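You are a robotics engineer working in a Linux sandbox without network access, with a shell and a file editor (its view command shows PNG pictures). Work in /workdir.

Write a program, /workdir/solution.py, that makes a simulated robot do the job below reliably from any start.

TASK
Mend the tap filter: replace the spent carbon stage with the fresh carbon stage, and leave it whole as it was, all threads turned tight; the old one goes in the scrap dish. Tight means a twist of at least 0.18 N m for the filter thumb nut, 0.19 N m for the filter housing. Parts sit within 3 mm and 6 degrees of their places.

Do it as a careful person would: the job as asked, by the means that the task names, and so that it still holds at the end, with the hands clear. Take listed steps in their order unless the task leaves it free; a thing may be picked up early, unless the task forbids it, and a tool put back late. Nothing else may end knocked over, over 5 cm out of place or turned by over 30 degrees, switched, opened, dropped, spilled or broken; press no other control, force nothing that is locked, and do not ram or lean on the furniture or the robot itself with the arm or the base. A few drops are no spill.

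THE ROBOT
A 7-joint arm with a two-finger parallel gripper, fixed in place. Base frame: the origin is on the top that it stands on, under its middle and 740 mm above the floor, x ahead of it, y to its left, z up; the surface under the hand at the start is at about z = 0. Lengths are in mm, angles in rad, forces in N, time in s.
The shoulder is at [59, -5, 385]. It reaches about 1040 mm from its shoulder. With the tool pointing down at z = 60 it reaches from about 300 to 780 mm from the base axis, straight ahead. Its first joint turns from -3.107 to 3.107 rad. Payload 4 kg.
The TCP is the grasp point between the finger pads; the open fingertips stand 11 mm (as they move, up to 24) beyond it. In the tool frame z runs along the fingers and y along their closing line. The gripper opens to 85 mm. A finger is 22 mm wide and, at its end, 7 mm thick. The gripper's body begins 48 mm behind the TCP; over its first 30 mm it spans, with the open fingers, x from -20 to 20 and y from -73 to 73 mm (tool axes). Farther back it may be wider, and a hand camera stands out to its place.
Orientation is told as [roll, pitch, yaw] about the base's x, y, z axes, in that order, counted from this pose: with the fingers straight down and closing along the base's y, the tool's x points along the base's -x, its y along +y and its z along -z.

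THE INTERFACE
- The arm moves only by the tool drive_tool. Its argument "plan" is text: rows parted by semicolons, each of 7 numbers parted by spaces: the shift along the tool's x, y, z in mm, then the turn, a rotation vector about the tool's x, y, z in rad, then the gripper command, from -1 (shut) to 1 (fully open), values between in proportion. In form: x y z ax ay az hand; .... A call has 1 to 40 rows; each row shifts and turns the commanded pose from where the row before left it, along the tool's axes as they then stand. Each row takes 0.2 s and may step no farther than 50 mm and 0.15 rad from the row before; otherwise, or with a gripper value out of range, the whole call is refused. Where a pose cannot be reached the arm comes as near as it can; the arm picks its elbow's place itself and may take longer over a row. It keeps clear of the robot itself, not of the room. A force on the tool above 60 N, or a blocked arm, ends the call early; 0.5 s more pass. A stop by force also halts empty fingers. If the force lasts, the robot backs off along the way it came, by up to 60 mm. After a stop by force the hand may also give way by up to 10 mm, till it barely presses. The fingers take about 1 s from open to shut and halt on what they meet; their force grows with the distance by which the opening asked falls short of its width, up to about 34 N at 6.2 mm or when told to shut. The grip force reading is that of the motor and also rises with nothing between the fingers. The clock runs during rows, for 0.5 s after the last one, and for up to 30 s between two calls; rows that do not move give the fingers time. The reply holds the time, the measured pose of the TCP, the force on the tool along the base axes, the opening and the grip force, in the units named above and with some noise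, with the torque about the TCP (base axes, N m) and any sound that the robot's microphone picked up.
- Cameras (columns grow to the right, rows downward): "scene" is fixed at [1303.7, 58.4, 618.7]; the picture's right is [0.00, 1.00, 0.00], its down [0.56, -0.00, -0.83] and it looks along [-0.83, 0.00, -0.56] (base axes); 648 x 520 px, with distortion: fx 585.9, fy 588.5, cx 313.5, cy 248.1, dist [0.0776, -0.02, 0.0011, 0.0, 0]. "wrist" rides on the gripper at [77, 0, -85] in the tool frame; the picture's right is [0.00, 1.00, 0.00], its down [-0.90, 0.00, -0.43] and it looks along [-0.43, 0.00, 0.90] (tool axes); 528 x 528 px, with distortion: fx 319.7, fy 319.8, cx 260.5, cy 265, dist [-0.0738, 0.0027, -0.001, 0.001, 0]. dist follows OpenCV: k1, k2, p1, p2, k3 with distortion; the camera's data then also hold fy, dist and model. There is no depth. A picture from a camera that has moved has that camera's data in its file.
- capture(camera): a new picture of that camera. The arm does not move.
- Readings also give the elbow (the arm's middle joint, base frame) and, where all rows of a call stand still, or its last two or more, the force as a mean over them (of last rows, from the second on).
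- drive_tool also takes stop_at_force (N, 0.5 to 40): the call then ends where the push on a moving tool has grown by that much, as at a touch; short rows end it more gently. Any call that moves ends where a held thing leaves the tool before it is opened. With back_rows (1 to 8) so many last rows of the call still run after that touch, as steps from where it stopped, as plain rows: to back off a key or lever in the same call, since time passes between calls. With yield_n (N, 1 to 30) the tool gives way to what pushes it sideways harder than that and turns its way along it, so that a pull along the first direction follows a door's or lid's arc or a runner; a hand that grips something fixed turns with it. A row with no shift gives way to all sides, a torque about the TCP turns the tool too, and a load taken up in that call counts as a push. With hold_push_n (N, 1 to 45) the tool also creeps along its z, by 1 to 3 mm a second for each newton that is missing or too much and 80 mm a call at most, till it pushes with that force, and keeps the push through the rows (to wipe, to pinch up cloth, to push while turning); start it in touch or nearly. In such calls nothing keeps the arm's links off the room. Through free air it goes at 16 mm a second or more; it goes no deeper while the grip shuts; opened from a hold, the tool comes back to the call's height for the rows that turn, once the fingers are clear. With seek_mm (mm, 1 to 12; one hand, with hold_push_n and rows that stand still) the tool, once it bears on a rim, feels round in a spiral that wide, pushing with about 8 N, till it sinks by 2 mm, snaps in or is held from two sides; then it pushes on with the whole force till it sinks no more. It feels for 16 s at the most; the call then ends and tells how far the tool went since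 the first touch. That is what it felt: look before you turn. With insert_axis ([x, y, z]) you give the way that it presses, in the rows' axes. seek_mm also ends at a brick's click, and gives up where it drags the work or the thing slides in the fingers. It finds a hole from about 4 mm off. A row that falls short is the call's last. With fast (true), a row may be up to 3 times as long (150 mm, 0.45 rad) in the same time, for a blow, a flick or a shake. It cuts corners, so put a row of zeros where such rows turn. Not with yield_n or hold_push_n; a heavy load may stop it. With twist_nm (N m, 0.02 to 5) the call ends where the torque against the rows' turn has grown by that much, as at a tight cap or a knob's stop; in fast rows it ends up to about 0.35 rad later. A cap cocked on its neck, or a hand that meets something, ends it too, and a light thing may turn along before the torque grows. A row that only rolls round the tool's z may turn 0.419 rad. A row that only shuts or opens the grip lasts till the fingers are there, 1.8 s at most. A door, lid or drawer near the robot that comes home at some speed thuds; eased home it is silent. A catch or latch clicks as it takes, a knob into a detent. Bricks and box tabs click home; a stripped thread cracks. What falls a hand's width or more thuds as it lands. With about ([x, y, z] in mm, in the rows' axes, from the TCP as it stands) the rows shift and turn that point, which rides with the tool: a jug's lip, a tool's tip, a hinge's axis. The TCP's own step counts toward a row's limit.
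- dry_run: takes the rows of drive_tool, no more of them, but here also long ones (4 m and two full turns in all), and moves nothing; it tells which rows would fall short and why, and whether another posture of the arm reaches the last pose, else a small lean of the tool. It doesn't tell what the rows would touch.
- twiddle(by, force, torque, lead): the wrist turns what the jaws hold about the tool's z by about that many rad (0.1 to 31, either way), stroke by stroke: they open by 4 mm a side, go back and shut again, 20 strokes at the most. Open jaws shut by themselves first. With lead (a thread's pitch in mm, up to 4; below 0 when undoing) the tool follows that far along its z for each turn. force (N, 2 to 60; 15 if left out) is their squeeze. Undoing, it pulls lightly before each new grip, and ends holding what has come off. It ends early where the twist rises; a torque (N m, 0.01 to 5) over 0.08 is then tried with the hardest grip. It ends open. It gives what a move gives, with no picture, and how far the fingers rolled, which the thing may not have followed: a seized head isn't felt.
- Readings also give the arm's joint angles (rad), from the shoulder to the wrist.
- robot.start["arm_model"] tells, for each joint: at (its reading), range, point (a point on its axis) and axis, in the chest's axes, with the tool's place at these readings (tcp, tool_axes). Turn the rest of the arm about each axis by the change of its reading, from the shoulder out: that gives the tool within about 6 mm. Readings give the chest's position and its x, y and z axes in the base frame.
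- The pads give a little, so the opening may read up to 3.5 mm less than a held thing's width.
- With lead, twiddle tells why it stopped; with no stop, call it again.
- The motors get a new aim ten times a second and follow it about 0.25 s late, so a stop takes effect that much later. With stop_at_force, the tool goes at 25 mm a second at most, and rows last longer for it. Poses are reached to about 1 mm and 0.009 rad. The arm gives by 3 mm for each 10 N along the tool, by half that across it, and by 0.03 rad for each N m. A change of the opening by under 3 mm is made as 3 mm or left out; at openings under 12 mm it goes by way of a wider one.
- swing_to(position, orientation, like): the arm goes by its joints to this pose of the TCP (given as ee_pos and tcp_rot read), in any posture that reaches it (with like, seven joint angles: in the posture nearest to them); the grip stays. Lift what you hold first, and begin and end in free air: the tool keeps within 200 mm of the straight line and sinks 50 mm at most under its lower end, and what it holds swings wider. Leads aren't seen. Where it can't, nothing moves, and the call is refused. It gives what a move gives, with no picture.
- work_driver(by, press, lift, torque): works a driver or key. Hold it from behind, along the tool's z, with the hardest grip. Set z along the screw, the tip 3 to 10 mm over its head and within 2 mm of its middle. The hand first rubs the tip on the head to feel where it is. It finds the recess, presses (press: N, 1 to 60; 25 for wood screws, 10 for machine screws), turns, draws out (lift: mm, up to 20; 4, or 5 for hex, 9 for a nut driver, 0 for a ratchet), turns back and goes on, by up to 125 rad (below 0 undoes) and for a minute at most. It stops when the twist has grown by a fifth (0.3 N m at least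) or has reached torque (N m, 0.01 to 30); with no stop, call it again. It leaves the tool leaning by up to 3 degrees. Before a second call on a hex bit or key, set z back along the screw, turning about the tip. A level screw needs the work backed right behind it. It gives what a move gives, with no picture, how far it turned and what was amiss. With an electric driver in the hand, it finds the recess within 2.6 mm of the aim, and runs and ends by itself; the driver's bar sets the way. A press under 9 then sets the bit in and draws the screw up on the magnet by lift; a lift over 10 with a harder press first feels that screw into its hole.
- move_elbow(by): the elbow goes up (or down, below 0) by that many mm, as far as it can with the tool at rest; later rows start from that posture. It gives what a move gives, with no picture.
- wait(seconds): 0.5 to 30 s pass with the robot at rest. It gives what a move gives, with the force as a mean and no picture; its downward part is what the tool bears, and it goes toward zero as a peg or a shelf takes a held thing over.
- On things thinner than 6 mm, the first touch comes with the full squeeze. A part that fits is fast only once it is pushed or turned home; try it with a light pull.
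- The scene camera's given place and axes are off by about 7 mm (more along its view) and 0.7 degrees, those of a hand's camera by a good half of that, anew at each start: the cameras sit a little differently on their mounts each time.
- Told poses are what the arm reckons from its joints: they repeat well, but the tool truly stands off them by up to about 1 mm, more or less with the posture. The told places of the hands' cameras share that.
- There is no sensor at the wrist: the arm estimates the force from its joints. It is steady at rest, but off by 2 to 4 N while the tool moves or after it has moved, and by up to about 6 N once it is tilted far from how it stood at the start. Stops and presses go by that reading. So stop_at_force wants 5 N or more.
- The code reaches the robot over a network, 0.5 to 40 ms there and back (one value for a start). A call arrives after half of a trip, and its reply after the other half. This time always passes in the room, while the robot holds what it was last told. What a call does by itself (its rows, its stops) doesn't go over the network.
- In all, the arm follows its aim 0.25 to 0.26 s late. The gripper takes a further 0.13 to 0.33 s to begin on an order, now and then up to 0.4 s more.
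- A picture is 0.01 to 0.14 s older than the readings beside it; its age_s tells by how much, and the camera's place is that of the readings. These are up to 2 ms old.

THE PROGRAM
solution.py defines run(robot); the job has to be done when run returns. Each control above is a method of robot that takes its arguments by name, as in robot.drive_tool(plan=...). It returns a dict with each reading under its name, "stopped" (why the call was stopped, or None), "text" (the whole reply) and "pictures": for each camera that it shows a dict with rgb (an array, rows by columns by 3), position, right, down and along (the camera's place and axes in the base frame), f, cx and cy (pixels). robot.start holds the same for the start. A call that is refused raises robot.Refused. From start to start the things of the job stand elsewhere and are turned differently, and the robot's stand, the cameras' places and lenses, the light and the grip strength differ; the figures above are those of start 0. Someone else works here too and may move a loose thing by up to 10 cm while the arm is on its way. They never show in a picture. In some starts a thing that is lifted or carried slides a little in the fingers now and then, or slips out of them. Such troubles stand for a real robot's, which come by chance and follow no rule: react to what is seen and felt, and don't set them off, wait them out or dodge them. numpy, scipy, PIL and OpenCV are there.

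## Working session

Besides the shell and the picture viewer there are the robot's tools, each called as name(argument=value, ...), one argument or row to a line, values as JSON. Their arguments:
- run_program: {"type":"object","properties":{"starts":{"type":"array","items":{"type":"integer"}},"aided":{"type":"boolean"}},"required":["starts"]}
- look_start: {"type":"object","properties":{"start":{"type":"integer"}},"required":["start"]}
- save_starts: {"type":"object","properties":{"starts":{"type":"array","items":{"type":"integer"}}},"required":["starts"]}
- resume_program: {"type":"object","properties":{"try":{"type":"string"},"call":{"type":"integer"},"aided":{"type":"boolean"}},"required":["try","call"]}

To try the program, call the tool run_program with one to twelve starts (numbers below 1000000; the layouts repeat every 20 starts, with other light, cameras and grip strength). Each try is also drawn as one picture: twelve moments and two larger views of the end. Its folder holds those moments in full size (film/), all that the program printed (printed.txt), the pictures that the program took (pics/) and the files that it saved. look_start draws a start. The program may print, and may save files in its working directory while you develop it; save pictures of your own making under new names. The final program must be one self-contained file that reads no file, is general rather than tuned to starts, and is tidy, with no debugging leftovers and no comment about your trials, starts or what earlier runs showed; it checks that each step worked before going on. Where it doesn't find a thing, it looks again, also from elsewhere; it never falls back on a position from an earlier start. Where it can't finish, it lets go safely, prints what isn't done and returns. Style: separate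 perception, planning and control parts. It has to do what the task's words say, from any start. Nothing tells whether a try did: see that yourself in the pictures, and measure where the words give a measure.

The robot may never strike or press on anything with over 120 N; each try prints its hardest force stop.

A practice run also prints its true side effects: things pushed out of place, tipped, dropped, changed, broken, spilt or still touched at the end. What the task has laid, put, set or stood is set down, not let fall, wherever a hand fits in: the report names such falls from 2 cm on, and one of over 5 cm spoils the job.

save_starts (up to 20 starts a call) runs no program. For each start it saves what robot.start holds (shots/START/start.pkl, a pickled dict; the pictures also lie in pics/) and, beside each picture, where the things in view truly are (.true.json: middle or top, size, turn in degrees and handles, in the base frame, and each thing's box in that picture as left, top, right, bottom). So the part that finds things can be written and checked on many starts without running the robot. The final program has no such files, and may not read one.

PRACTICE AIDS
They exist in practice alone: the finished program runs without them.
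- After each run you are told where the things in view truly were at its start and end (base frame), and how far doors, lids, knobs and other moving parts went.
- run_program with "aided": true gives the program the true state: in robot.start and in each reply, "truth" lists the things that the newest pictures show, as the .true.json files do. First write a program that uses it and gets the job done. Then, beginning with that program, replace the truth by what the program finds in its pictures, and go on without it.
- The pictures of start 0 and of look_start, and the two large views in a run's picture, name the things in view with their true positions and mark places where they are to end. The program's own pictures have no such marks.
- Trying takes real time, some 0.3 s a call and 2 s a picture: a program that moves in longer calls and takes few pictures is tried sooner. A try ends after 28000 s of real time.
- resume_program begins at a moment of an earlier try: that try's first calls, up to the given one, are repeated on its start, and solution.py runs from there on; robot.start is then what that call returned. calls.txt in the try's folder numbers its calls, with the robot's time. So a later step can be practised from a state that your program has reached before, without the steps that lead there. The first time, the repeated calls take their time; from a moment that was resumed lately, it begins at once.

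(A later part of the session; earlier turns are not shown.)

```bash
cd /workdir; cat dev/src/a_head.py dev/src/b_things.py dev/src/f_arm.py
```

```text
"""Replace the spent carbon stage of the tap filter and close the filter again.

The file has four parts: what is known of the things, perception, planning and
control. The job at the end of the file puts them together. Lengths are in mm,
angles in rad, in the robot's base frame.
"""
import math
from contextlib import suppress
from dataclasses import dataclass
from functools import lru_cache, partial
from itertools import chain, product

import cv2
import numpy as np
from scipy import ndimage
from scipy.optimize import least_squares
from scipy.spatial.transform import Rotation

UP = np.array([0.0, 0.0, 1.0])


def unit(vector):
    return vector / np.linalg.norm(vector, axis=-1, keepdims=True)


def turn(rotation_vector):
    return Rotation.from_rotvec(rotation_vector).as_matrix()


def turn_between(a, b):
    """The shortest rotation that takes the direction a to the direction b."""
    normal = np.cross(a, b)
    size = np.linalg.norm(normal)
    if size < 1e-9:
        return np.eye(3) if a @ b > 0 else turn([math.pi, 0, 0])
    return turn(normal / size * math.atan2(size, a @ b))


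def wrap(angle):
    return (angle + math.pi) % math.tau - math.pi


def heading(angle):
    return np.array([math.cos(angle), math.sin(angle), 0.0])


def circle(radius, z, count):
    angle = np.linspace(0, math.tau, count, endpoint=False)
    return np.column_stack([radius * np.cos(angle), radius * np.sin(angle), np.full(count, z)])


def dots_along(corners, spacing):
    """Evenly spaced points on the line through these corners."""
    corners = np.asarray(corners, float)
    return np.vstack([np.linspace(a, b, math.ceil(np.linalg.norm(b - a) / spacing) + 1)
                      for a, b in zip(corners, corners[1:])])


def at_height(place, z):
    return np.array([place[0], place[1], z], float)


def apart(a, b):
    """Distance between two places, seen from above."""
    return math.hypot(a[0] - b[0], a[1] - b[1])


@dataclass
class Frame:
    """A position with three axes (the columns of axes)."""
    origin: np.ndarray
    axes: np.ndarray

    @classmethod
    def along(cls, origin, axis=UP):
        return cls(np.array(origin, float), turn_between(UP, axis))

    @property
    def axis(self):
        return self.axes[:, 2]

    @property
    def tilt(self):
        return math.acos(np.clip(self.axis[2], -1, 1))

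    def shifted(self, shift):
        return Frame(self.origin + shift, self.axes)

    def turned(self, rotation_vector, pivot):
        rotation = turn(rotation_vector)
        return Frame(pivot + rotation @ (self.origin - pivot), rotation @ self.axes)

    def inverse(self):
        return Frame(-self.origin @ self.axes, self.axes.T)

    def to_world(self, points):
        return np.asarray(points, float) @ self.axes.T + self.origin

    def to_local(self, points):
        return (np.asarray(points, float) - self.origin) @ self.axes

    def carry(self, local):
        """The frame that is given in this one, in the world."""
        return Frame(self.to_world(local.origin), self.axes @ local.axes)

    def relate(self, other):
        """The other frame, given in this one."""
        return self.inverse().carry(other)


# ----------------------------------------------------------------------------
# What is known of the things
# ----------------------------------------------------------------------------

@dataclass(frozen=True)
class Shape:
    """A round body. Its frame lies in the middle of its underside, z along its axis."""
    solids: tuple       # (radius, low, high): cylinders that fill it
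    rings: tuple        # (radius, z): circular edges
    walls: tuple = ()   # (radius, low, high): sides that show as straight edges

    @property
    def radius(self):
        return max(radius for radius, _, _ in self.solids)

    @property
    def height(self):
        return max(high for _, _, high in self.solids)

    def corners(self):
        return np.vstack([circle(radius, z, 24) for radius, *ends in self.solids for z in ends])

    def contains(self, points, margin):
        """Which of the points lie in the body, grown by the margin."""
        distance, z = np.hypot(points[..., 0], points[..., 1]), points[..., 2]
        return np.any([(distance < radius + margin) & (z > low - margin) & (z < high + margin)
                       for radius, low, high in self.solids], axis=0)


@dataclass(frozen=True)
class Grip:
    height: float       # of the gripped point on the part's axis
    depth: float        # how far that point lies beyond the TCP
    width: float        # the opening that the fingers then read

    @property
    def opening(self):
        return self.width + 19

    @property
    def release_gap(self):
        return self.width + 13


@dataclass(frozen=True)
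class Thread:
    pitch: float
    turn: float         # from where it takes to where it is tight

    def rise(self, angle):
        return self.pitch * angle / math.tau


@dataclass(frozen=True)
class Part:
    name: str
    shape: Shape
    colour: tuple
    patch: tuple        # (radius, z) of a circle within the coloured portion
    seat: float         # height of its underside in the closed filter
    end_grip: Grip
    side_grips: tuple   # for when it lies, the handiest first
    head_grips: tuple = ()      # for when it stands on its head
    thread: Thread = None

    def grips(self, pose):
        return [self.end_grip] if pose.tilt < 0.8 else self.side_grips if pose.tilt < 2.6 else self.head_grips

    def middle(self, pose):
        return pose.to_world(self.shape.height / 2 * UP)

    def lowest(self, pose):
        return pose.to_world(self.shape.corners())[:, 2].min()

    def highest(self, pose):
        return pose.to_world(self.shape.corners())[:, 2].max()


# Limits of log(red / green), log(blue / green) and log(brightness), counted from the table's wood.
USUAL_WOOD = (0.15, -0.23, 4.85)
WOOD = ((-0.045, 0.03), (-0.07, 0.03), (-0.8, 0.45))
BLUE = ((-1.6, -0.23), (0.39, 1.5), (-2.0, 0.6))
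TEAL = ((-0.42, -0.185), (0.1, 0.33), (-0.7, 0.5))
BLACK = ((-0.3, -0.02), (0.1, 0.42), (-2.6, -0.45))
WHITE = ((-0.2, -0.02), (0.08, 0.32), (-0.15, 0.9))
OLIVE = ((-0.03, 0.25), (-0.5, -0.07), (-1.6, -0.2))

STAGE = Shape(solids=((24, 0.5, 22.5), (22.5, 0, 24)),
              rings=((24.3, 22.7), (6.7, 24), (24.3, 0.3), (6.7, 0)), walls=((24.4, 1, 22),))
STAGE_GRIP = Grip(14, 12, 47.7)
NUT_GRIP = Grip(9, 16, 31.2)
BODY_GRIPS = tuple(Grip(height, 12, 59) for height in (72, 86, 55, 35, 18))
FRESH = Part("fresh carbon stage", STAGE, BLACK, (11, 20), 48, STAGE_GRIP, (STAGE_GRIP,))
SPENT = Part("spent carbon stage", STAGE, OLIVE, (11, 20), 48, STAGE_GRIP, (STAGE_GRIP,))
SEDIMENT = Part("sediment stage", STAGE, WHITE, (11, 20), 72, STAGE_GRIP, (STAGE_GRIP,))
NUT = Part("thumb nut",
           Shape(solids=((15.2, 3.6, 14), (14.8, 14, 15), (10.8, 0, 4)),
                 rings=((15.1, 14.9), (4.35, 15), (15.3, 3.6), (10.8, 0), (4.35, 0)), walls=((15.5, 3, 15),)),
           BLUE, (10, 12), 96, NUT_GRIP, (NUT_GRIP,), (Grip(-1.5, 14.5, 31.2),), Thread(1.25, 37.7))
HOUSING = Part("housing",
               Shape(solids=((29.5, 0, 97), (27, 97, 101), (16.6, 101, 117)),
                     rings=((16.75, 117.3), (29.8, 96.8), (27, 0)), walls=((29.8, 8, 95), (18.2, 103, 117))),
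               BLUE, (11, 108), 24, Grip(110, 15, 36), BODY_GRIPS, BODY_GRIPS, Thread(3.0, 12.6))

FOOT = Shape(solids=((58, 0, 22),), rings=((58.5, 22), (35.25, 31.5), (31.75, 31)))
CLOSED_FILTER = Part("filter",
                     Shape(solids=FOOT.solids + tuple((radius, low + HOUSING.seat, high + HOUSING.seat)
                                                      for radius, low, high in HOUSING.shape.solids),
                           rings=((16.75, 141.3), (29.8, 120.9), (58.5, 22))),
                     BLUE, (20, 123), 0, HOUSING.end_grip, ())
MINERAL_TOP = 48
ROD_TOP = 108
CORE = Shape(solids=((24, 22, MINERAL_TOP), (5, 22, 95), (3.5, 22, ROD_TOP)), rings=())
# Middle lines of the two pipes, in the foot's frame, whose x points to the spout.
SPOUT = ((54, 0, 22), (81, 0, 55), (84, 0, 108), (87, 6, 119), (102, 42, 118), (104, 47, 96))
INLET = ((34, -50, 16), (46, -68, 16))
DISH_HALF_SIZE = (65, 55)
DISH_FLOOR, DISH_RIM = 5, 25

SHOULDER = np.array([60.0, 0.0, 385.0])
UPPER_ARM, FOREARM, WRIST_BEHIND_TCP = 421, 314, 310
WRIST_REACH = (265, 722)
WIDEST_GAP = 85
POINTING_DOWN = np.diag([-1.0, 1.0, -1.0])


def finger_boxes(gap):
    """Boxes (low corner, high corner) in the tool's frame that cover the fingers."""
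    tip = np.interp(gap, [0, 35, 48, 60, 72, 85], [24, 22.5, 21, 19, 16, 11])
    heel = np.interp(gap, [0, 85], [48, 33])
    boxes = []
    for side in (-1, 1):
        for half_x, near, far, back, front in ((11.5, 0, 8, -18, tip), (15, 5, 16, -30, tip - 4),
                                               (21, 2, heel, -75, tip - 35)):
            low, high = sorted((side * (gap / 2 + near), side * (gap / 2 + far)))
            boxes.append(((-half_x, low, back), (half_x, high, front)))
    return boxes


PALM_BOX = ((-24, -75, -80), (24, 75, -46))
WRIST_BOXES = (((-42, -48, -360), (42, 48, -78)),
               ((50, -28, -130), (103, 28, -62)),
               ((-60, -28, -145), (-40, 28, -106)))


# ----------------------------------------------------------------------------
# Control
# ----------------------------------------------------------------------------

class Mishap(Exception):
    """A step did not go as planned."""


class Arm:
    """Moves the tool through given poses and keeps the newest readings."""

    MOST_ROWS = 40
    ROLL_STEP = 0.22    # faster rolls swing the elbow far out
    STIFFNESS = 3.0     # N a millimetre along the tool, at the most

    def __init__(self, robot):
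        self.robot = robot
        self.reading = robot.start
        self.aim = self.tool
        self.fingers = 1.0
        self.idle = np.zeros(2)     # what pull and twist read on average in free air

    @property
    def tool(self):
        rotation = Rotation.from_euler("xyz", self.reading["tcp_rot"]).as_matrix()
        return Frame(np.array(self.reading["ee_pos"], float), rotation @ POINTING_DOWN)

    @property
    def gap(self):
        return self.reading["finger_gap"]

    @property
    def pull(self):
        """Force with which the tool pulls upward."""
        return -self.reading["ft_force"][2] - self.idle[0]

    @property
    def twist(self):
        """Torque on the tool against a clockwise turn."""
        return self.reading["wrist_torque"][2] - self.idle[1]

    def follow(self, poses, **options):
        """Drive through the poses, one row each. True if a stop that was asked for ended the move."""
        for first in range(0, len(poses), self.MOST_ROWS):
            rows = []
            for pose in poses[first:first + self.MOST_ROWS]:
                step = self.aim.relate(pose)
                rows.append((*step.origin, *Rotation.from_matrix(step.axes).as_rotvec(), self.fingers))
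                self.aim = pose
            plan = "; ".join(" ".join(f"{value:.4f}" for value in row) for row in rows)
            self.reading = self.robot.drive_tool(plan=plan, **options)
            stopped = self.reading["stopped"]
            if stopped:
                self.aim = self.tool
                if "asked" in stopped:
                    return True
                raise Mishap(stopped)
        return False

    def move(self, *way, step=35.0):
        """A move through free air. What the arm then reads also tells where its aim truly lies."""
        if abs(self.reading["joint angles"][2]) > 0.8:
            self.reading = self.robot.move_elbow(by=400)
        self.follow([pose for leg in zip([self.aim, *way], way) for pose in path_between(*leg, step)])
        miss = self.aim.relate(self.tool)
        if np.linalg.norm(miss.origin) > 6:
            self.aim = self.tool
            raise Mishap("the arm fell short of its aim")
        self.idle += 0.1 * np.array([self.pull, self.twist])
        self.aim = self.aim.carry(Frame(miss.origin / 3, turn(Rotation.from_matrix(miss.axes).as_rotvec() / 3)))

    def rise_to(self, height, step=15.0):
        self.move(brought_in_reach(self.aim.shifted(max(0.0, height - self.aim.origin[2]) * UP)), step=step)

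    def feel(self, goal, step=2.5, force=6.0):
        """Move gently toward the goal. True if the tool touched something on the way."""
        return self.follow(path_between(self.aim, goal, step), stop_at_force=force)

    def screw(self, angle, rise=0.0, step=ROLL_STEP, about=None, **options):
        """Turn anticlockwise, as seen from above, and rise: along the tool's own axis or that of a frame."""
        pivot, axis = (self.aim.origin, -self.aim.axis) if about is None else (about.origin, about.axis)
        shares = np.linspace(0, 1, max(1, math.ceil(abs(angle) / step)) + 1)[1:]
        return self.follow([self.aim.turned(share * angle * axis, pivot).shifted(share * rise * axis)
                            for share in shares], **options)

    def strain(self, pull):
        """Pull upward with that force, or push if it is below 0. False if what the tool holds gives way."""
        start = self.tool.origin[2]
        for _ in range(6):
            if abs(pull - self.pull) < 1.2:
                break
            self.follow([self.aim.shifted(np.clip((pull - self.pull) / self.STIFFNESS, -2.5, 2.5) * UP)] * 2)
            if abs(self.tool.origin[2] - start) > 3:
                return False
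        return True

    def wind(self, pitch, twist):
        """Screw in, stroke by stroke. Returns the angle turned and whether a resistance ended it; ends open."""
        self.reading = self.robot.twiddle(by=31.0, force=22.0, torque=twist, lead=pitch)
        angle, stopped = self.reading["fingers rolled"], bool(self.reading["stopped"])
        self.aim, self.fingers = self.tool, 2 * self.gap / WIDEST_GAP - 1
        self.unwind()
        return angle, stopped

    def unwind(self):
        """Roll the wrist away from its end stop, near which the tool's pose doesn't tell on which side that is."""
        self.screw(-0.5 * self.reading["joint angles"][6])

    @property
    def is_contorted(self):
        """Whether the wrist has flipped or the elbow has fallen to the side."""
        joints = self.reading["joint angles"]
        return abs(wrap(joints[4])) > 2.2 or abs(joints[2]) > 1.4

    def straighten(self, place):
        """Swing the empty hand to the place, into the arm's usual posture."""
        angles = Rotation.from_matrix(tool_pose(place, 0.0).axes @ POINTING_DOWN).as_euler("xyz")
        self.reading = self.robot.swing_to(position=place.tolist(), orientation=angles.tolist(),
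                                           like=[bearing(place), 0.4, 0.0, 1.4, 0.0, 1.3, 0.0])
        self.aim = self.tool

    def set_fingers(self, gap):
        self.fingers = min(2 * gap / WIDEST_GAP - 1, 1.0)
        self.follow([self.aim])

    def rest(self):
        self.reading = self.robot.wait(seconds=0.5)


class Eyes:
    """Takes pictures and keeps the hand camera's mounting error."""

    def __init__(self, robot, arm):
        self.robot, self.arm = robot, arm
        self.fixture = arm.tool.relate(camera_frame(robot.start["pictures"]["wrist"]))
        self.mount = np.zeros(6)

    def from_hand(self):
        self.arm.rest()
        picture = self.robot.capture(camera="wrist")["pictures"]["wrist"]
        return View(picture, self.arm.tool.carry(self.fixture), self.mount, self.arm.tool, self.arm.gap)

    def from_outside(self):
        return View(self.robot.capture(camera="scene")["pictures"]["scene"])
```

```bash
cd /workdir; cat dev/src/c_view.py dev/src/d_find.py
```

```text
# ----------------------------------------------------------------------------
# Perception
# ----------------------------------------------------------------------------

EDGE_STRENGTH = 0.05


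def camera_frame(picture):
    return Frame(np.array(picture["position"], float),
                 np.array([picture["right"], picture["down"], picture["along"]], float).T)


class View:
    """One picture, with its camera's geometry and its colours relative to the table."""

    def __init__(self, picture, told=None, mount=None, tool=None, gap=None):
        self.told = told or camera_frame(picture)
        self.mount = np.zeros(6) if mount is None else mount
        self.tool, self.gap = tool, gap
        self.focal = np.array([picture["f"], picture.get("fy", picture["f"])], float)
        self.centre = np.array([picture["cx"], picture["cy"]], float)
        self.distortion = np.array(picture.get("dist", np.zeros(5)), float)
        rgb = np.asarray(picture["rgb"], np.float32)
        self.size = np.array(rgb.shape[1::-1])
        self.smooth = cv2.GaussianBlur(rgb, (0, 0), 0.8)
        self.colour = self._colours()

    def camera(self, mount=None):
        """The camera's frame: the told one, shifted and turned by the mounting error."""
        mount = self.mount if mount is None else mount
        return self.told.carry(Frame(mount[:3], turn(mount[3:])))

    def project(self, points, mount=None):
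        local = self.camera(mount).to_local(points)
        flat = np.clip(local[..., :2] / np.maximum(local[..., 2:], 1.0), -1.6, 1.6)
        x, y = flat[..., 0], flat[..., 1]
        k1, k2, p1, p2, k3 = self.distortion
        r2 = x * x + y * y
        radial = 1 + r2 * (k1 + r2 * (k2 + r2 * k3))
        bent = np.stack([x * radial + 2 * p1 * x * y + p2 * (r2 + 2 * x * x),
                         y * radial + p1 * (r2 + 2 * y * y) + 2 * p2 * x * y], -1)
        return bent * self.focal + self.centre

    def scale_at(self, point):
        """Pixels to the millimetre at that point."""
        return self.focal[0] / max(self.camera().to_local(point)[2], 1.0)

    def shows(self, points, margin=3):
        """Which points lie in the picture and are not behind the gripper."""
        pixels = self.project(points)
        shown = np.all((pixels >= margin) & (pixels < self.size - margin), axis=-1)
        if self.tool is None:
            return shown
        eye = self.tool.to_local(self.camera().origin)
        way = self.tool.to_local(points[shown]) - eye
        way[np.abs(way) < 1e-6] = 1e-6
        hidden = np.zeros(len(way), bool)
        for low, high in np.array([PALM_BOX, *finger_boxes(self.gap)]):
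            a, b = (low - 1 - eye) / way, (high + 1 - eye) / way
            enter, leave = np.minimum(a, b).max(-1), np.maximum(a, b).min(-1)
            hidden |= (enter < leave) & (enter < 1) & (leave > 0)
        shown[shown] = ~hidden
        return shown

    def sees(self, colour, points):
        """Which of the points show that colour."""
        pixels = np.clip(np.rint(self.project(points)).astype(int), 0, self.size - 1)
        found = self.colour[pixels[..., 1], pixels[..., 0]]
        low, high = np.array(colour, np.float32).T
        return np.all((found >= low) & (found <= high), axis=-1)

    def _colours(self):
        """Red over green, blue over green and brightness, as logarithms counted from the wood's."""
        log = np.log(cv2.GaussianBlur(self.smooth, (0, 0), 0.9) + 4)
        colour = np.dstack([log[..., 0] - log[..., 1], log[..., 2] - log[..., 1], log.mean(-1)])
        sample = colour[::5, ::5].reshape(-1, 3)
        sample = sample[(sample[:, 0] > 0) & (sample[:, 1] < -0.1) & (sample[:, 2] > 3.8)]
        if len(sample) < 100:
            return colour - np.array(USUAL_WOOD, np.float32)
        # Wood is the yellowest large surface: walls and floor are redder.
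        yellowness = -sample[:, 1] - 0.5 * sample[:, 0]
        wood = np.median(sample[yellowness >= np.percentile(yellowness, 70)], axis=0)
        for _ in range(4):
            near = np.linalg.norm(sample[:, :2] - wood[:2], axis=1) < 0.04
            wood = np.median(sample[near], axis=0) if near.any() else wood
        return colour - wood


def behind(points, eye, bodies):
    """Which points are hidden from the eye by the bodies, each a (shape, pose)."""
    steps = np.arange(1.0, 130.0, 2.5)[:, None, None]
    samples = points + steps * unit(eye - points)
    hidden = np.zeros(len(points), bool)
    for shape, pose in bodies:
        hidden |= shape.contains(pose.to_local(samples), -0.25).any(axis=0)
    return hidden


def outline(view, shape, pose, others=()):
    """Visible points on the shape's edges (in its own frame) and their normals in the picture."""
    eye = view.camera().origin
    points, tangents = [], []
    for radius, z in shape.rings:
        points.append(circle(radius, z, int(np.clip(3 * radius, 20, 90))))
        tangents.append(np.cross(UP, points[-1]) / radius)
    x, y, _ = pose.to_local(eye)
    for radius, low, high in shape.walls:
        if math.hypot(x, y) > 2 * radius:
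            z = np.arange(low + 2, high - 1, 2.5)
            for side in (-1, 1):
                angle = math.atan2(y, x) + side * math.acos(radius / math.hypot(x, y))
                points.append(radius * heading(angle) + z[:, None] * UP)
                tangents.append(np.tile(UP, (len(z), 1)))
    points, tangents = np.vstack(points), np.vstack(tangents)
    world = pose.to_world(points)
    keep = view.shows(world, margin=6) & ~behind(world, eye, [(shape, pose), *others])
    along = unit(view.project(pose.to_world(points + 0.2 * tangents)) - view.project(world) + 1e-9)
    return points[keep], np.column_stack([-along[keep, 1], along[keep, 0]])


def find_edges(view, pixels, normals, reach):
    """For each pixel: the offset of the best colour edge along its normal, and the edge's strength."""
    step = 0.5
    offsets = np.arange(-reach - 1.5, reach + 1.51, step)
    profile = 0
    for aside in (-1.2, 0.0, 1.2):
        start = pixels + aside * np.column_stack([normals[:, 1], -normals[:, 0]])
        grid = (start[:, None] + offsets[:, None] * normals[:, None]).astype(np.float32)
        profile = profile + cv2.remap(view.smooth, grid[..., 0], grid[..., 1], cv2.INTER_CUBIC,
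                                      borderMode=cv2.BORDER_REPLICATE) / 3
    level = profile.mean(axis=(1, 2))[:, None] + 40
    strength = np.linalg.norm(profile[:, 2:] - profile[:, :-2], axis=-1) / level
    before, here, after = strength[:, :-2], strength[:, 1:-1], strength[:, 2:]
    offsets = offsets[2:-2]
    worth = np.where((here >= before) & (here > after), here, 0) * np.exp(-0.5 * (offsets / reach) ** 2)
    rows, best = np.arange(len(pixels)), worth.argmax(1)
    a, b, c = before[rows, best], here[rows, best], after[rows, best]
    fine = np.clip(0.5 * (a - c) / np.minimum(a - 2 * b + c, -1e-6), -0.5, 0.5)
    return offsets[best] + fine * step, np.where(worth[rows, best] > 0, b, 0)


@dataclass
class Fit:
    pose: Frame
    support: float      # share of the outline that lies on edges of the pictures
    mount: np.ndarray


def fit_shape(views, shape, pose, spread, axes=np.eye(3), others=(), mount_spread=None,
              reaches=(4.0, 2.5, 1.5, 1.5)):
    """Pull the shape's outline onto the pictures' edges.

    spread tells how far the pose may be off: three shifts and three turns along the
    given axes, 0 where it is fixed. With mount_spread the hand camera's mounting
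    error is fitted too.
    """
    spread = np.concatenate([spread, np.zeros(6) if mount_spread is None else mount_spread])
    free = np.flatnonzero(spread)
    mount = views[0].mount.copy()

    def unpack(values):
        change = np.zeros(12)
        change[free] = values * spread[free]
        moved = Frame(pose.origin + axes @ change[:3], turn(axes @ change[3:6]) @ pose.axes)
        return moved, None if mount_spread is None else mount + change[6:]

    def misses(values, marks):
        moved, fitted = unpack(values)
        return np.concatenate([((view.project(moved.to_world(points), fitted) - goals) * normals).sum(1)
                               for view, points, normals, goals in marks])

    values, support = np.zeros(len(free)), 0.0
    for reach in reaches:
        moved, fitted = unpack(values)
        marks, strengths = [], []
        for view in views:
            points, normals = outline(view, shape, moved, others)
            if len(points):
                pixels = view.project(moved.to_world(points), fitted)
                offsets, strength = find_edges(view, pixels, normals, reach)
                marks.append((view, points, normals, pixels + offsets[:, None] * normals))
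                strengths.append(strength)
        if sum(map(len, strengths)) < 15:
            return Fit(pose, 0.0, mount)
        strength = np.concatenate(strengths)
        weight = strength ** 2 / (strength ** 2 + EDGE_STRENGTH ** 2)

        def residuals(trial):
            miss = misses(trial, marks) / (0.3 * reach)
            return np.concatenate([np.sqrt(weight * np.log1p(miss ** 2)) * np.sign(miss), trial])

        values = least_squares(residuals, values, max_nfev=15).x
        support = float(np.mean((np.abs(misses(values, marks)) < 1.0) & (strength > EDGE_STRENGTH / 2)))
    moved, fitted = unpack(values)
    return Fit(moved, support, mount if fitted is None else fitted)


CELL = 4.0
GRID_X, GRID_Y = np.meshgrid(np.arange(-500, 960, CELL), np.arange(-900, 900, CELL), indexing="ij")
GRID_RANGE = np.hypot(GRID_X - SHOULDER[0], GRID_Y)
WORK_ZONE = (GRID_RANGE > 170) & (GRID_RANGE < 900)


def cell_place(index, z=0.0):
    return np.array([GRID_X[tuple(index)], GRID_Y[tuple(index)], z])


def cell_of(points):
    index = np.rint((np.asarray(points)[..., :2] - (GRID_X[0, 0], GRID_Y[0, 0])) / CELL).astype(int)
    index = np.clip(index, 0, np.array(GRID_X.shape) - 1)
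    return index[..., 0], index[..., 1]


def distance_from(place):
    return np.hypot(GRID_X - place[0], GRID_Y - place[1])


def blur(grid, width):
    return cv2.GaussianBlur(grid.astype(np.float32), (0, 0), width / CELL)


def from_above(view, z, *colours):
    """Maps of the level z: which cells the view shows, and which of them in each colour."""
    points = np.dstack([GRID_X, GRID_Y, np.full(GRID_X.shape, z)])
    shown = WORK_ZONE.copy()
    shown[shown] = view.shows(points[shown])
    maps = [shown]
    for colour in colours:
        maps.append(shown.copy())
        maps[-1][shown] = view.sees(colour, points[shown])
    return maps


def colour_share(view, colour, points, unseen=0.0):
    points = points[view.shows(points)]
    return float(view.sees(colour, points).mean()) if len(points) >= 6 else unseen


def likeness(view, part, fit):
    """How well both the outline and the colour agree with the part, from 0 to 1."""
    if part is HOUSING and fit.pose.tilt > 2.8:     # on its head, it hides its colour
        return 0.9 * fit.support
    patch = fit.pose.to_world(circle(*part.patch, 24))
    return fit.support * min(1.0, colour_share(view, part.colour, patch, unseen=0.45) / 0.7)


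def on_wood(view, place, radius):
    """Whether bare table surrounds the place, as it doesn't with a drawing on the leaflet."""
    around = np.vstack([circle(radius + extra, 0, 36) for extra in (20, 35, 50)])
    return colour_share(view, WOOD, around + at_height(place, 0)) > 0.3


def colour_spots(view, part, z, count=4):
    """The places on the level z where the part's colour gathers in a spot of about its size."""
    _, coloured = from_above(view, z, part.colour)
    size = min(part.shape.radius, 26)
    contrast = blur(coloured, 0.6 * size) - blur(coloured, 1.5 * size)
    peaks = np.argwhere((contrast == ndimage.maximum_filter(contrast, 7)) & (contrast > 0.15))
    peaks = sorted(peaks, key=lambda index: -contrast[tuple(index)])
    places = [cell_place(index, z) for index in peaks]
    return [place for place in places if on_wood(view, place, part.shape.radius)][:count]


def fit_standing(view, part, pose, others=(), reaches=(8, 4, 2.5, 1.5, 1.5)):
    """Fit a part that keeps its height and its tilt; a lying one may also have turned."""
    spread = [5, 5, 0, 0, 0, 0.3 if pose.tilt > 0.3 else 0]
    return fit_shape([view], part.shape, pose, spread, others=others, reaches=reaches)


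def fit_fallen(views, part, pose, others=()):
    """Fit a part from a rough guess. With views from several sides its height and tilt are fitted, too."""
    shift, tilt = 0.55 * part.shape.radius, 0.3 if len(views) > 1 else 0
    widest = 1.1 * shift * views[0].scale_at(pose.origin)
    reaches = [max(share * widest, 2.0) for share in (1, 0.6, 0.3, 0.15)] + [1.5]
    return fit_shape(views, part.shape, pose, [shift, shift, shift if tilt else 0, tilt, tilt, 0.3],
                     others=others, reaches=reaches)


def tumbled_guesses(views, part, near):
    """Poses at all tilts, about the point near that place around which all the views show the part's colour."""
    across, upward = np.arange(-48, 49, CELL), np.arange(-30, 140, CELL)
    grid = np.stack(np.meshgrid(across, across, upward, indexing="ij"), -1) + at_height(near, 0)
    agreed = np.all([view.sees(part.colour, grid) for view in views], axis=0).astype(float)
    inner, outer = (ndimage.gaussian_filter(agreed, share * part.shape.radius / CELL, mode="constant")
                    for share in (0.7, 1.4))
    middle = grid[np.unravel_index(np.argmax(inner - outer), agreed.shape)]
    axes = unit(np.vstack([UP, circle(1, 1, 6), circle(1, 0, 10), circle(1, -1, 6), -UP]))
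    return [Frame.along(middle - part.shape.height / 2 * axis, axis) for axis in axes]


def trued(part, pose):
    """The fitted pose, with what is nearly upright, level or on the table made exactly so."""
    middle, axis = part.middle(pose), pose.axis
    if part.shape is STAGE and axis[2] < 0:     # a stage is alike at both ends
        axis = -axis
    if abs(axis[2]) > 0.995:
        axis = np.sign(axis[2]) * UP
    elif abs(axis[2]) < 0.1:
        axis = unit(at_height(axis, 0))
    pose = Frame.along(middle - part.shape.height / 2 * axis, axis)
    return pose.shifted(-part.lowest(pose) * UP) if part.lowest(pose) < 6 else pose


def sightings(view, part, may_lie=True):
    """Poses on the table in which the view may show the part, the likeliest first: (likeness, pose)."""
    fits = [fit_standing(view, part, Frame.along(at_height(place, 0)), reaches=(8, 4, 2, 1.5))
            for place in colour_spots(view, part, part.patch[1])]
    if may_lie:
        for place in colour_spots(view, part, part.shape.radius, 3):
            if part is HOUSING:
                guesses = [Frame.along(place - 101 * axis, axis) for axis in circle(1, 0, 16)]
                guesses.append(Frame.along(at_height(place, part.shape.height), -UP))
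            else:
                guesses = [Frame.along(place - part.shape.height / 2 * axis, axis) for axis in circle(1, 0, 10)]
            fits += [fit_fallen([view], part, guess) for guess in guesses]
    return sorted(((likeness(view, part, fit), fit.pose) for fit in fits), key=lambda item: -item[0])


def fit_foot(view, foot, others, reaches=(6, 3, 2, 1.5)):
    return fit_shape([view], FOOT, foot, [5, 5, 0, 0, 0, 0], others=others, reaches=reaches)


def find_foot(view, foot):
    """The best fit of the foot within a hand's width of where it was."""
    shifts = [(x, y, 0) for x in range(-120, 121, 20) for y in range(-120, 121, 20) if math.hypot(x, y) < 125]
    fits = [fit_foot(view, foot.shifted(shift), [(CORE, foot.shifted(shift))], (14, 7, 3, 1.5)) for shift in shifts]
    return max(fits, key=lambda fit: fit.support)


def find_dish(views):
    """The dish's frame, x along its long side, or None."""
    shown, teal, wood = np.sum([from_above(view, DISH_RIM - 5, TEAL, WOOD) for view in views], axis=0)
    evidence = ((teal - wood) / np.maximum(shown, 1)).astype(np.float32)
    x, y = np.mgrid[-22:23, -22:23] * CELL
    best_score, best = 0.35, None
    for angle in np.arange(0, math.pi, math.radians(5)):
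        along, across = x * math.cos(angle) + y * math.sin(angle), y * math.cos(angle) - x * math.sin(angle)
        inside = (np.abs(along) < DISH_HALF_SIZE[0]) & (np.abs(across) < DISH_HALF_SIZE[1])
        score = cv2.filter2D(evidence, -1, inside.astype(np.float32) / inside.sum())
        index = np.unravel_index(score.argmax(), score.shape)
        if score[index] > best_score and on_wood(views[-1], cell_place(index), max(DISH_HALF_SIZE) + 10):
            best_score, best = score[index], Frame(cell_place(index), turn(angle * UP))
    return best


def find_spout(views, centre):
    """The foot's frame, turned so that its pipes lie on what stands out from the wood in the views."""
    pipes = np.vstack([dots_along(SPOUT, 4), dots_along(INLET, 3)])
    feet = [Frame(centre, turn(angle * UP)) for angle in np.arange(0, math.tau, math.radians(2))]
    points = np.array([foot.to_world(pipes) for foot in feet])
    total, count = np.zeros(points.shape[:2]), np.zeros(points.shape[:2])
    for view in views:
        grain = view.colour - cv2.medianBlur(view.colour, 5)
        grain = np.linalg.norm(view.colour - cv2.GaussianBlur(view.colour, (0, 0), 6) + grain, axis=-1)
        grain = cv2.GaussianBlur(np.minimum(grain, 0.2), (0, 0), 1.5)
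        grain -= cv2.GaussianBlur(grain, (0, 0), 10)
        pixels = view.project(points).astype(np.float32)
        shown = view.shows(points)
        total += cv2.remap(grain, pixels[..., 0], pixels[..., 1], cv2.INTER_LINEAR) * shown
        count += shown
    return feet[int(np.argmax((total / np.maximum(count, 1)).mean(axis=1)))]


def calibrate(views, pose):
    """Fit the closed filter and the hand camera's mounting error to views from all sides."""
    return fit_shape(views, CLOSED_FILTER.shape, pose, [5, 5, 0, 0, 0, 0],
                     mount_spread=[3, 3, 4, 0.008, 0.008, 0], reaches=(14, 10, 6, 4, 2.5, 1.5, 1.5))


def fit_on_axis(view, part, pose, others):
    """Fit the height of a part whose axis is known, as that of one on its thread is."""
    return fit_shape([view], part.shape, pose, [0, 1, 3, 0, 0, 0], axes=view.tool.axes, others=others,
                     reaches=(8, 4, 2.5, 1.5, 1.5))


def fit_held(view, part, hold):
    """The pose of a gripped part in the tool's frame; hold is where it sat before.

    A shift toward the camera hardly shows, so the simplest change that fits is preferred:
    none, a downward slide, or a slide with a twist.
    """
    def best(guesses, spread, axes, reaches):
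        return max((fit_shape([view], part.shape, view.tool.carry(guess), spread, axes=axes, reaches=reaches)
                    for guess in guesses), key=lambda fit: fit.support)

    down = view.tool.axes.T @ -UP
    kept = best([hold], [0.4, 0.4, 0.4, 0, 0, 0], np.eye(3), (2.5, 1.5, 1.5))
    slid = best([hold.shifted(slide * down) for slide in (-4, 0, 4, 8, 12, 16)], [0.4, 0.4, 3, 0, 0, 0], np.eye(3),
                (5, 2.5, 1.5, 1.5))
    fit = slid if slid.support > kept.support + 0.07 else Fit(view.tool.carry(hold), kept.support, kept.mount)
    if fit.support < 0.65:
        guesses = [hold.turned([0, pitch, 0], 13 * UP).shifted(slide * down)
                   for pitch in np.arange(-1, 1.01, 0.1) for slide in (0, 6, 12)]
        twisted = best(guesses, [2.5, 0.5, 2.5, 0, 0.05, 0], view.tool.axes, (8, 4, 2.5, 1.5))
        fit = twisted if twisted.support > fit.support + 0.1 else fit
    return Fit(view.tool.relate(fit.pose), fit.support, fit.mount)
```

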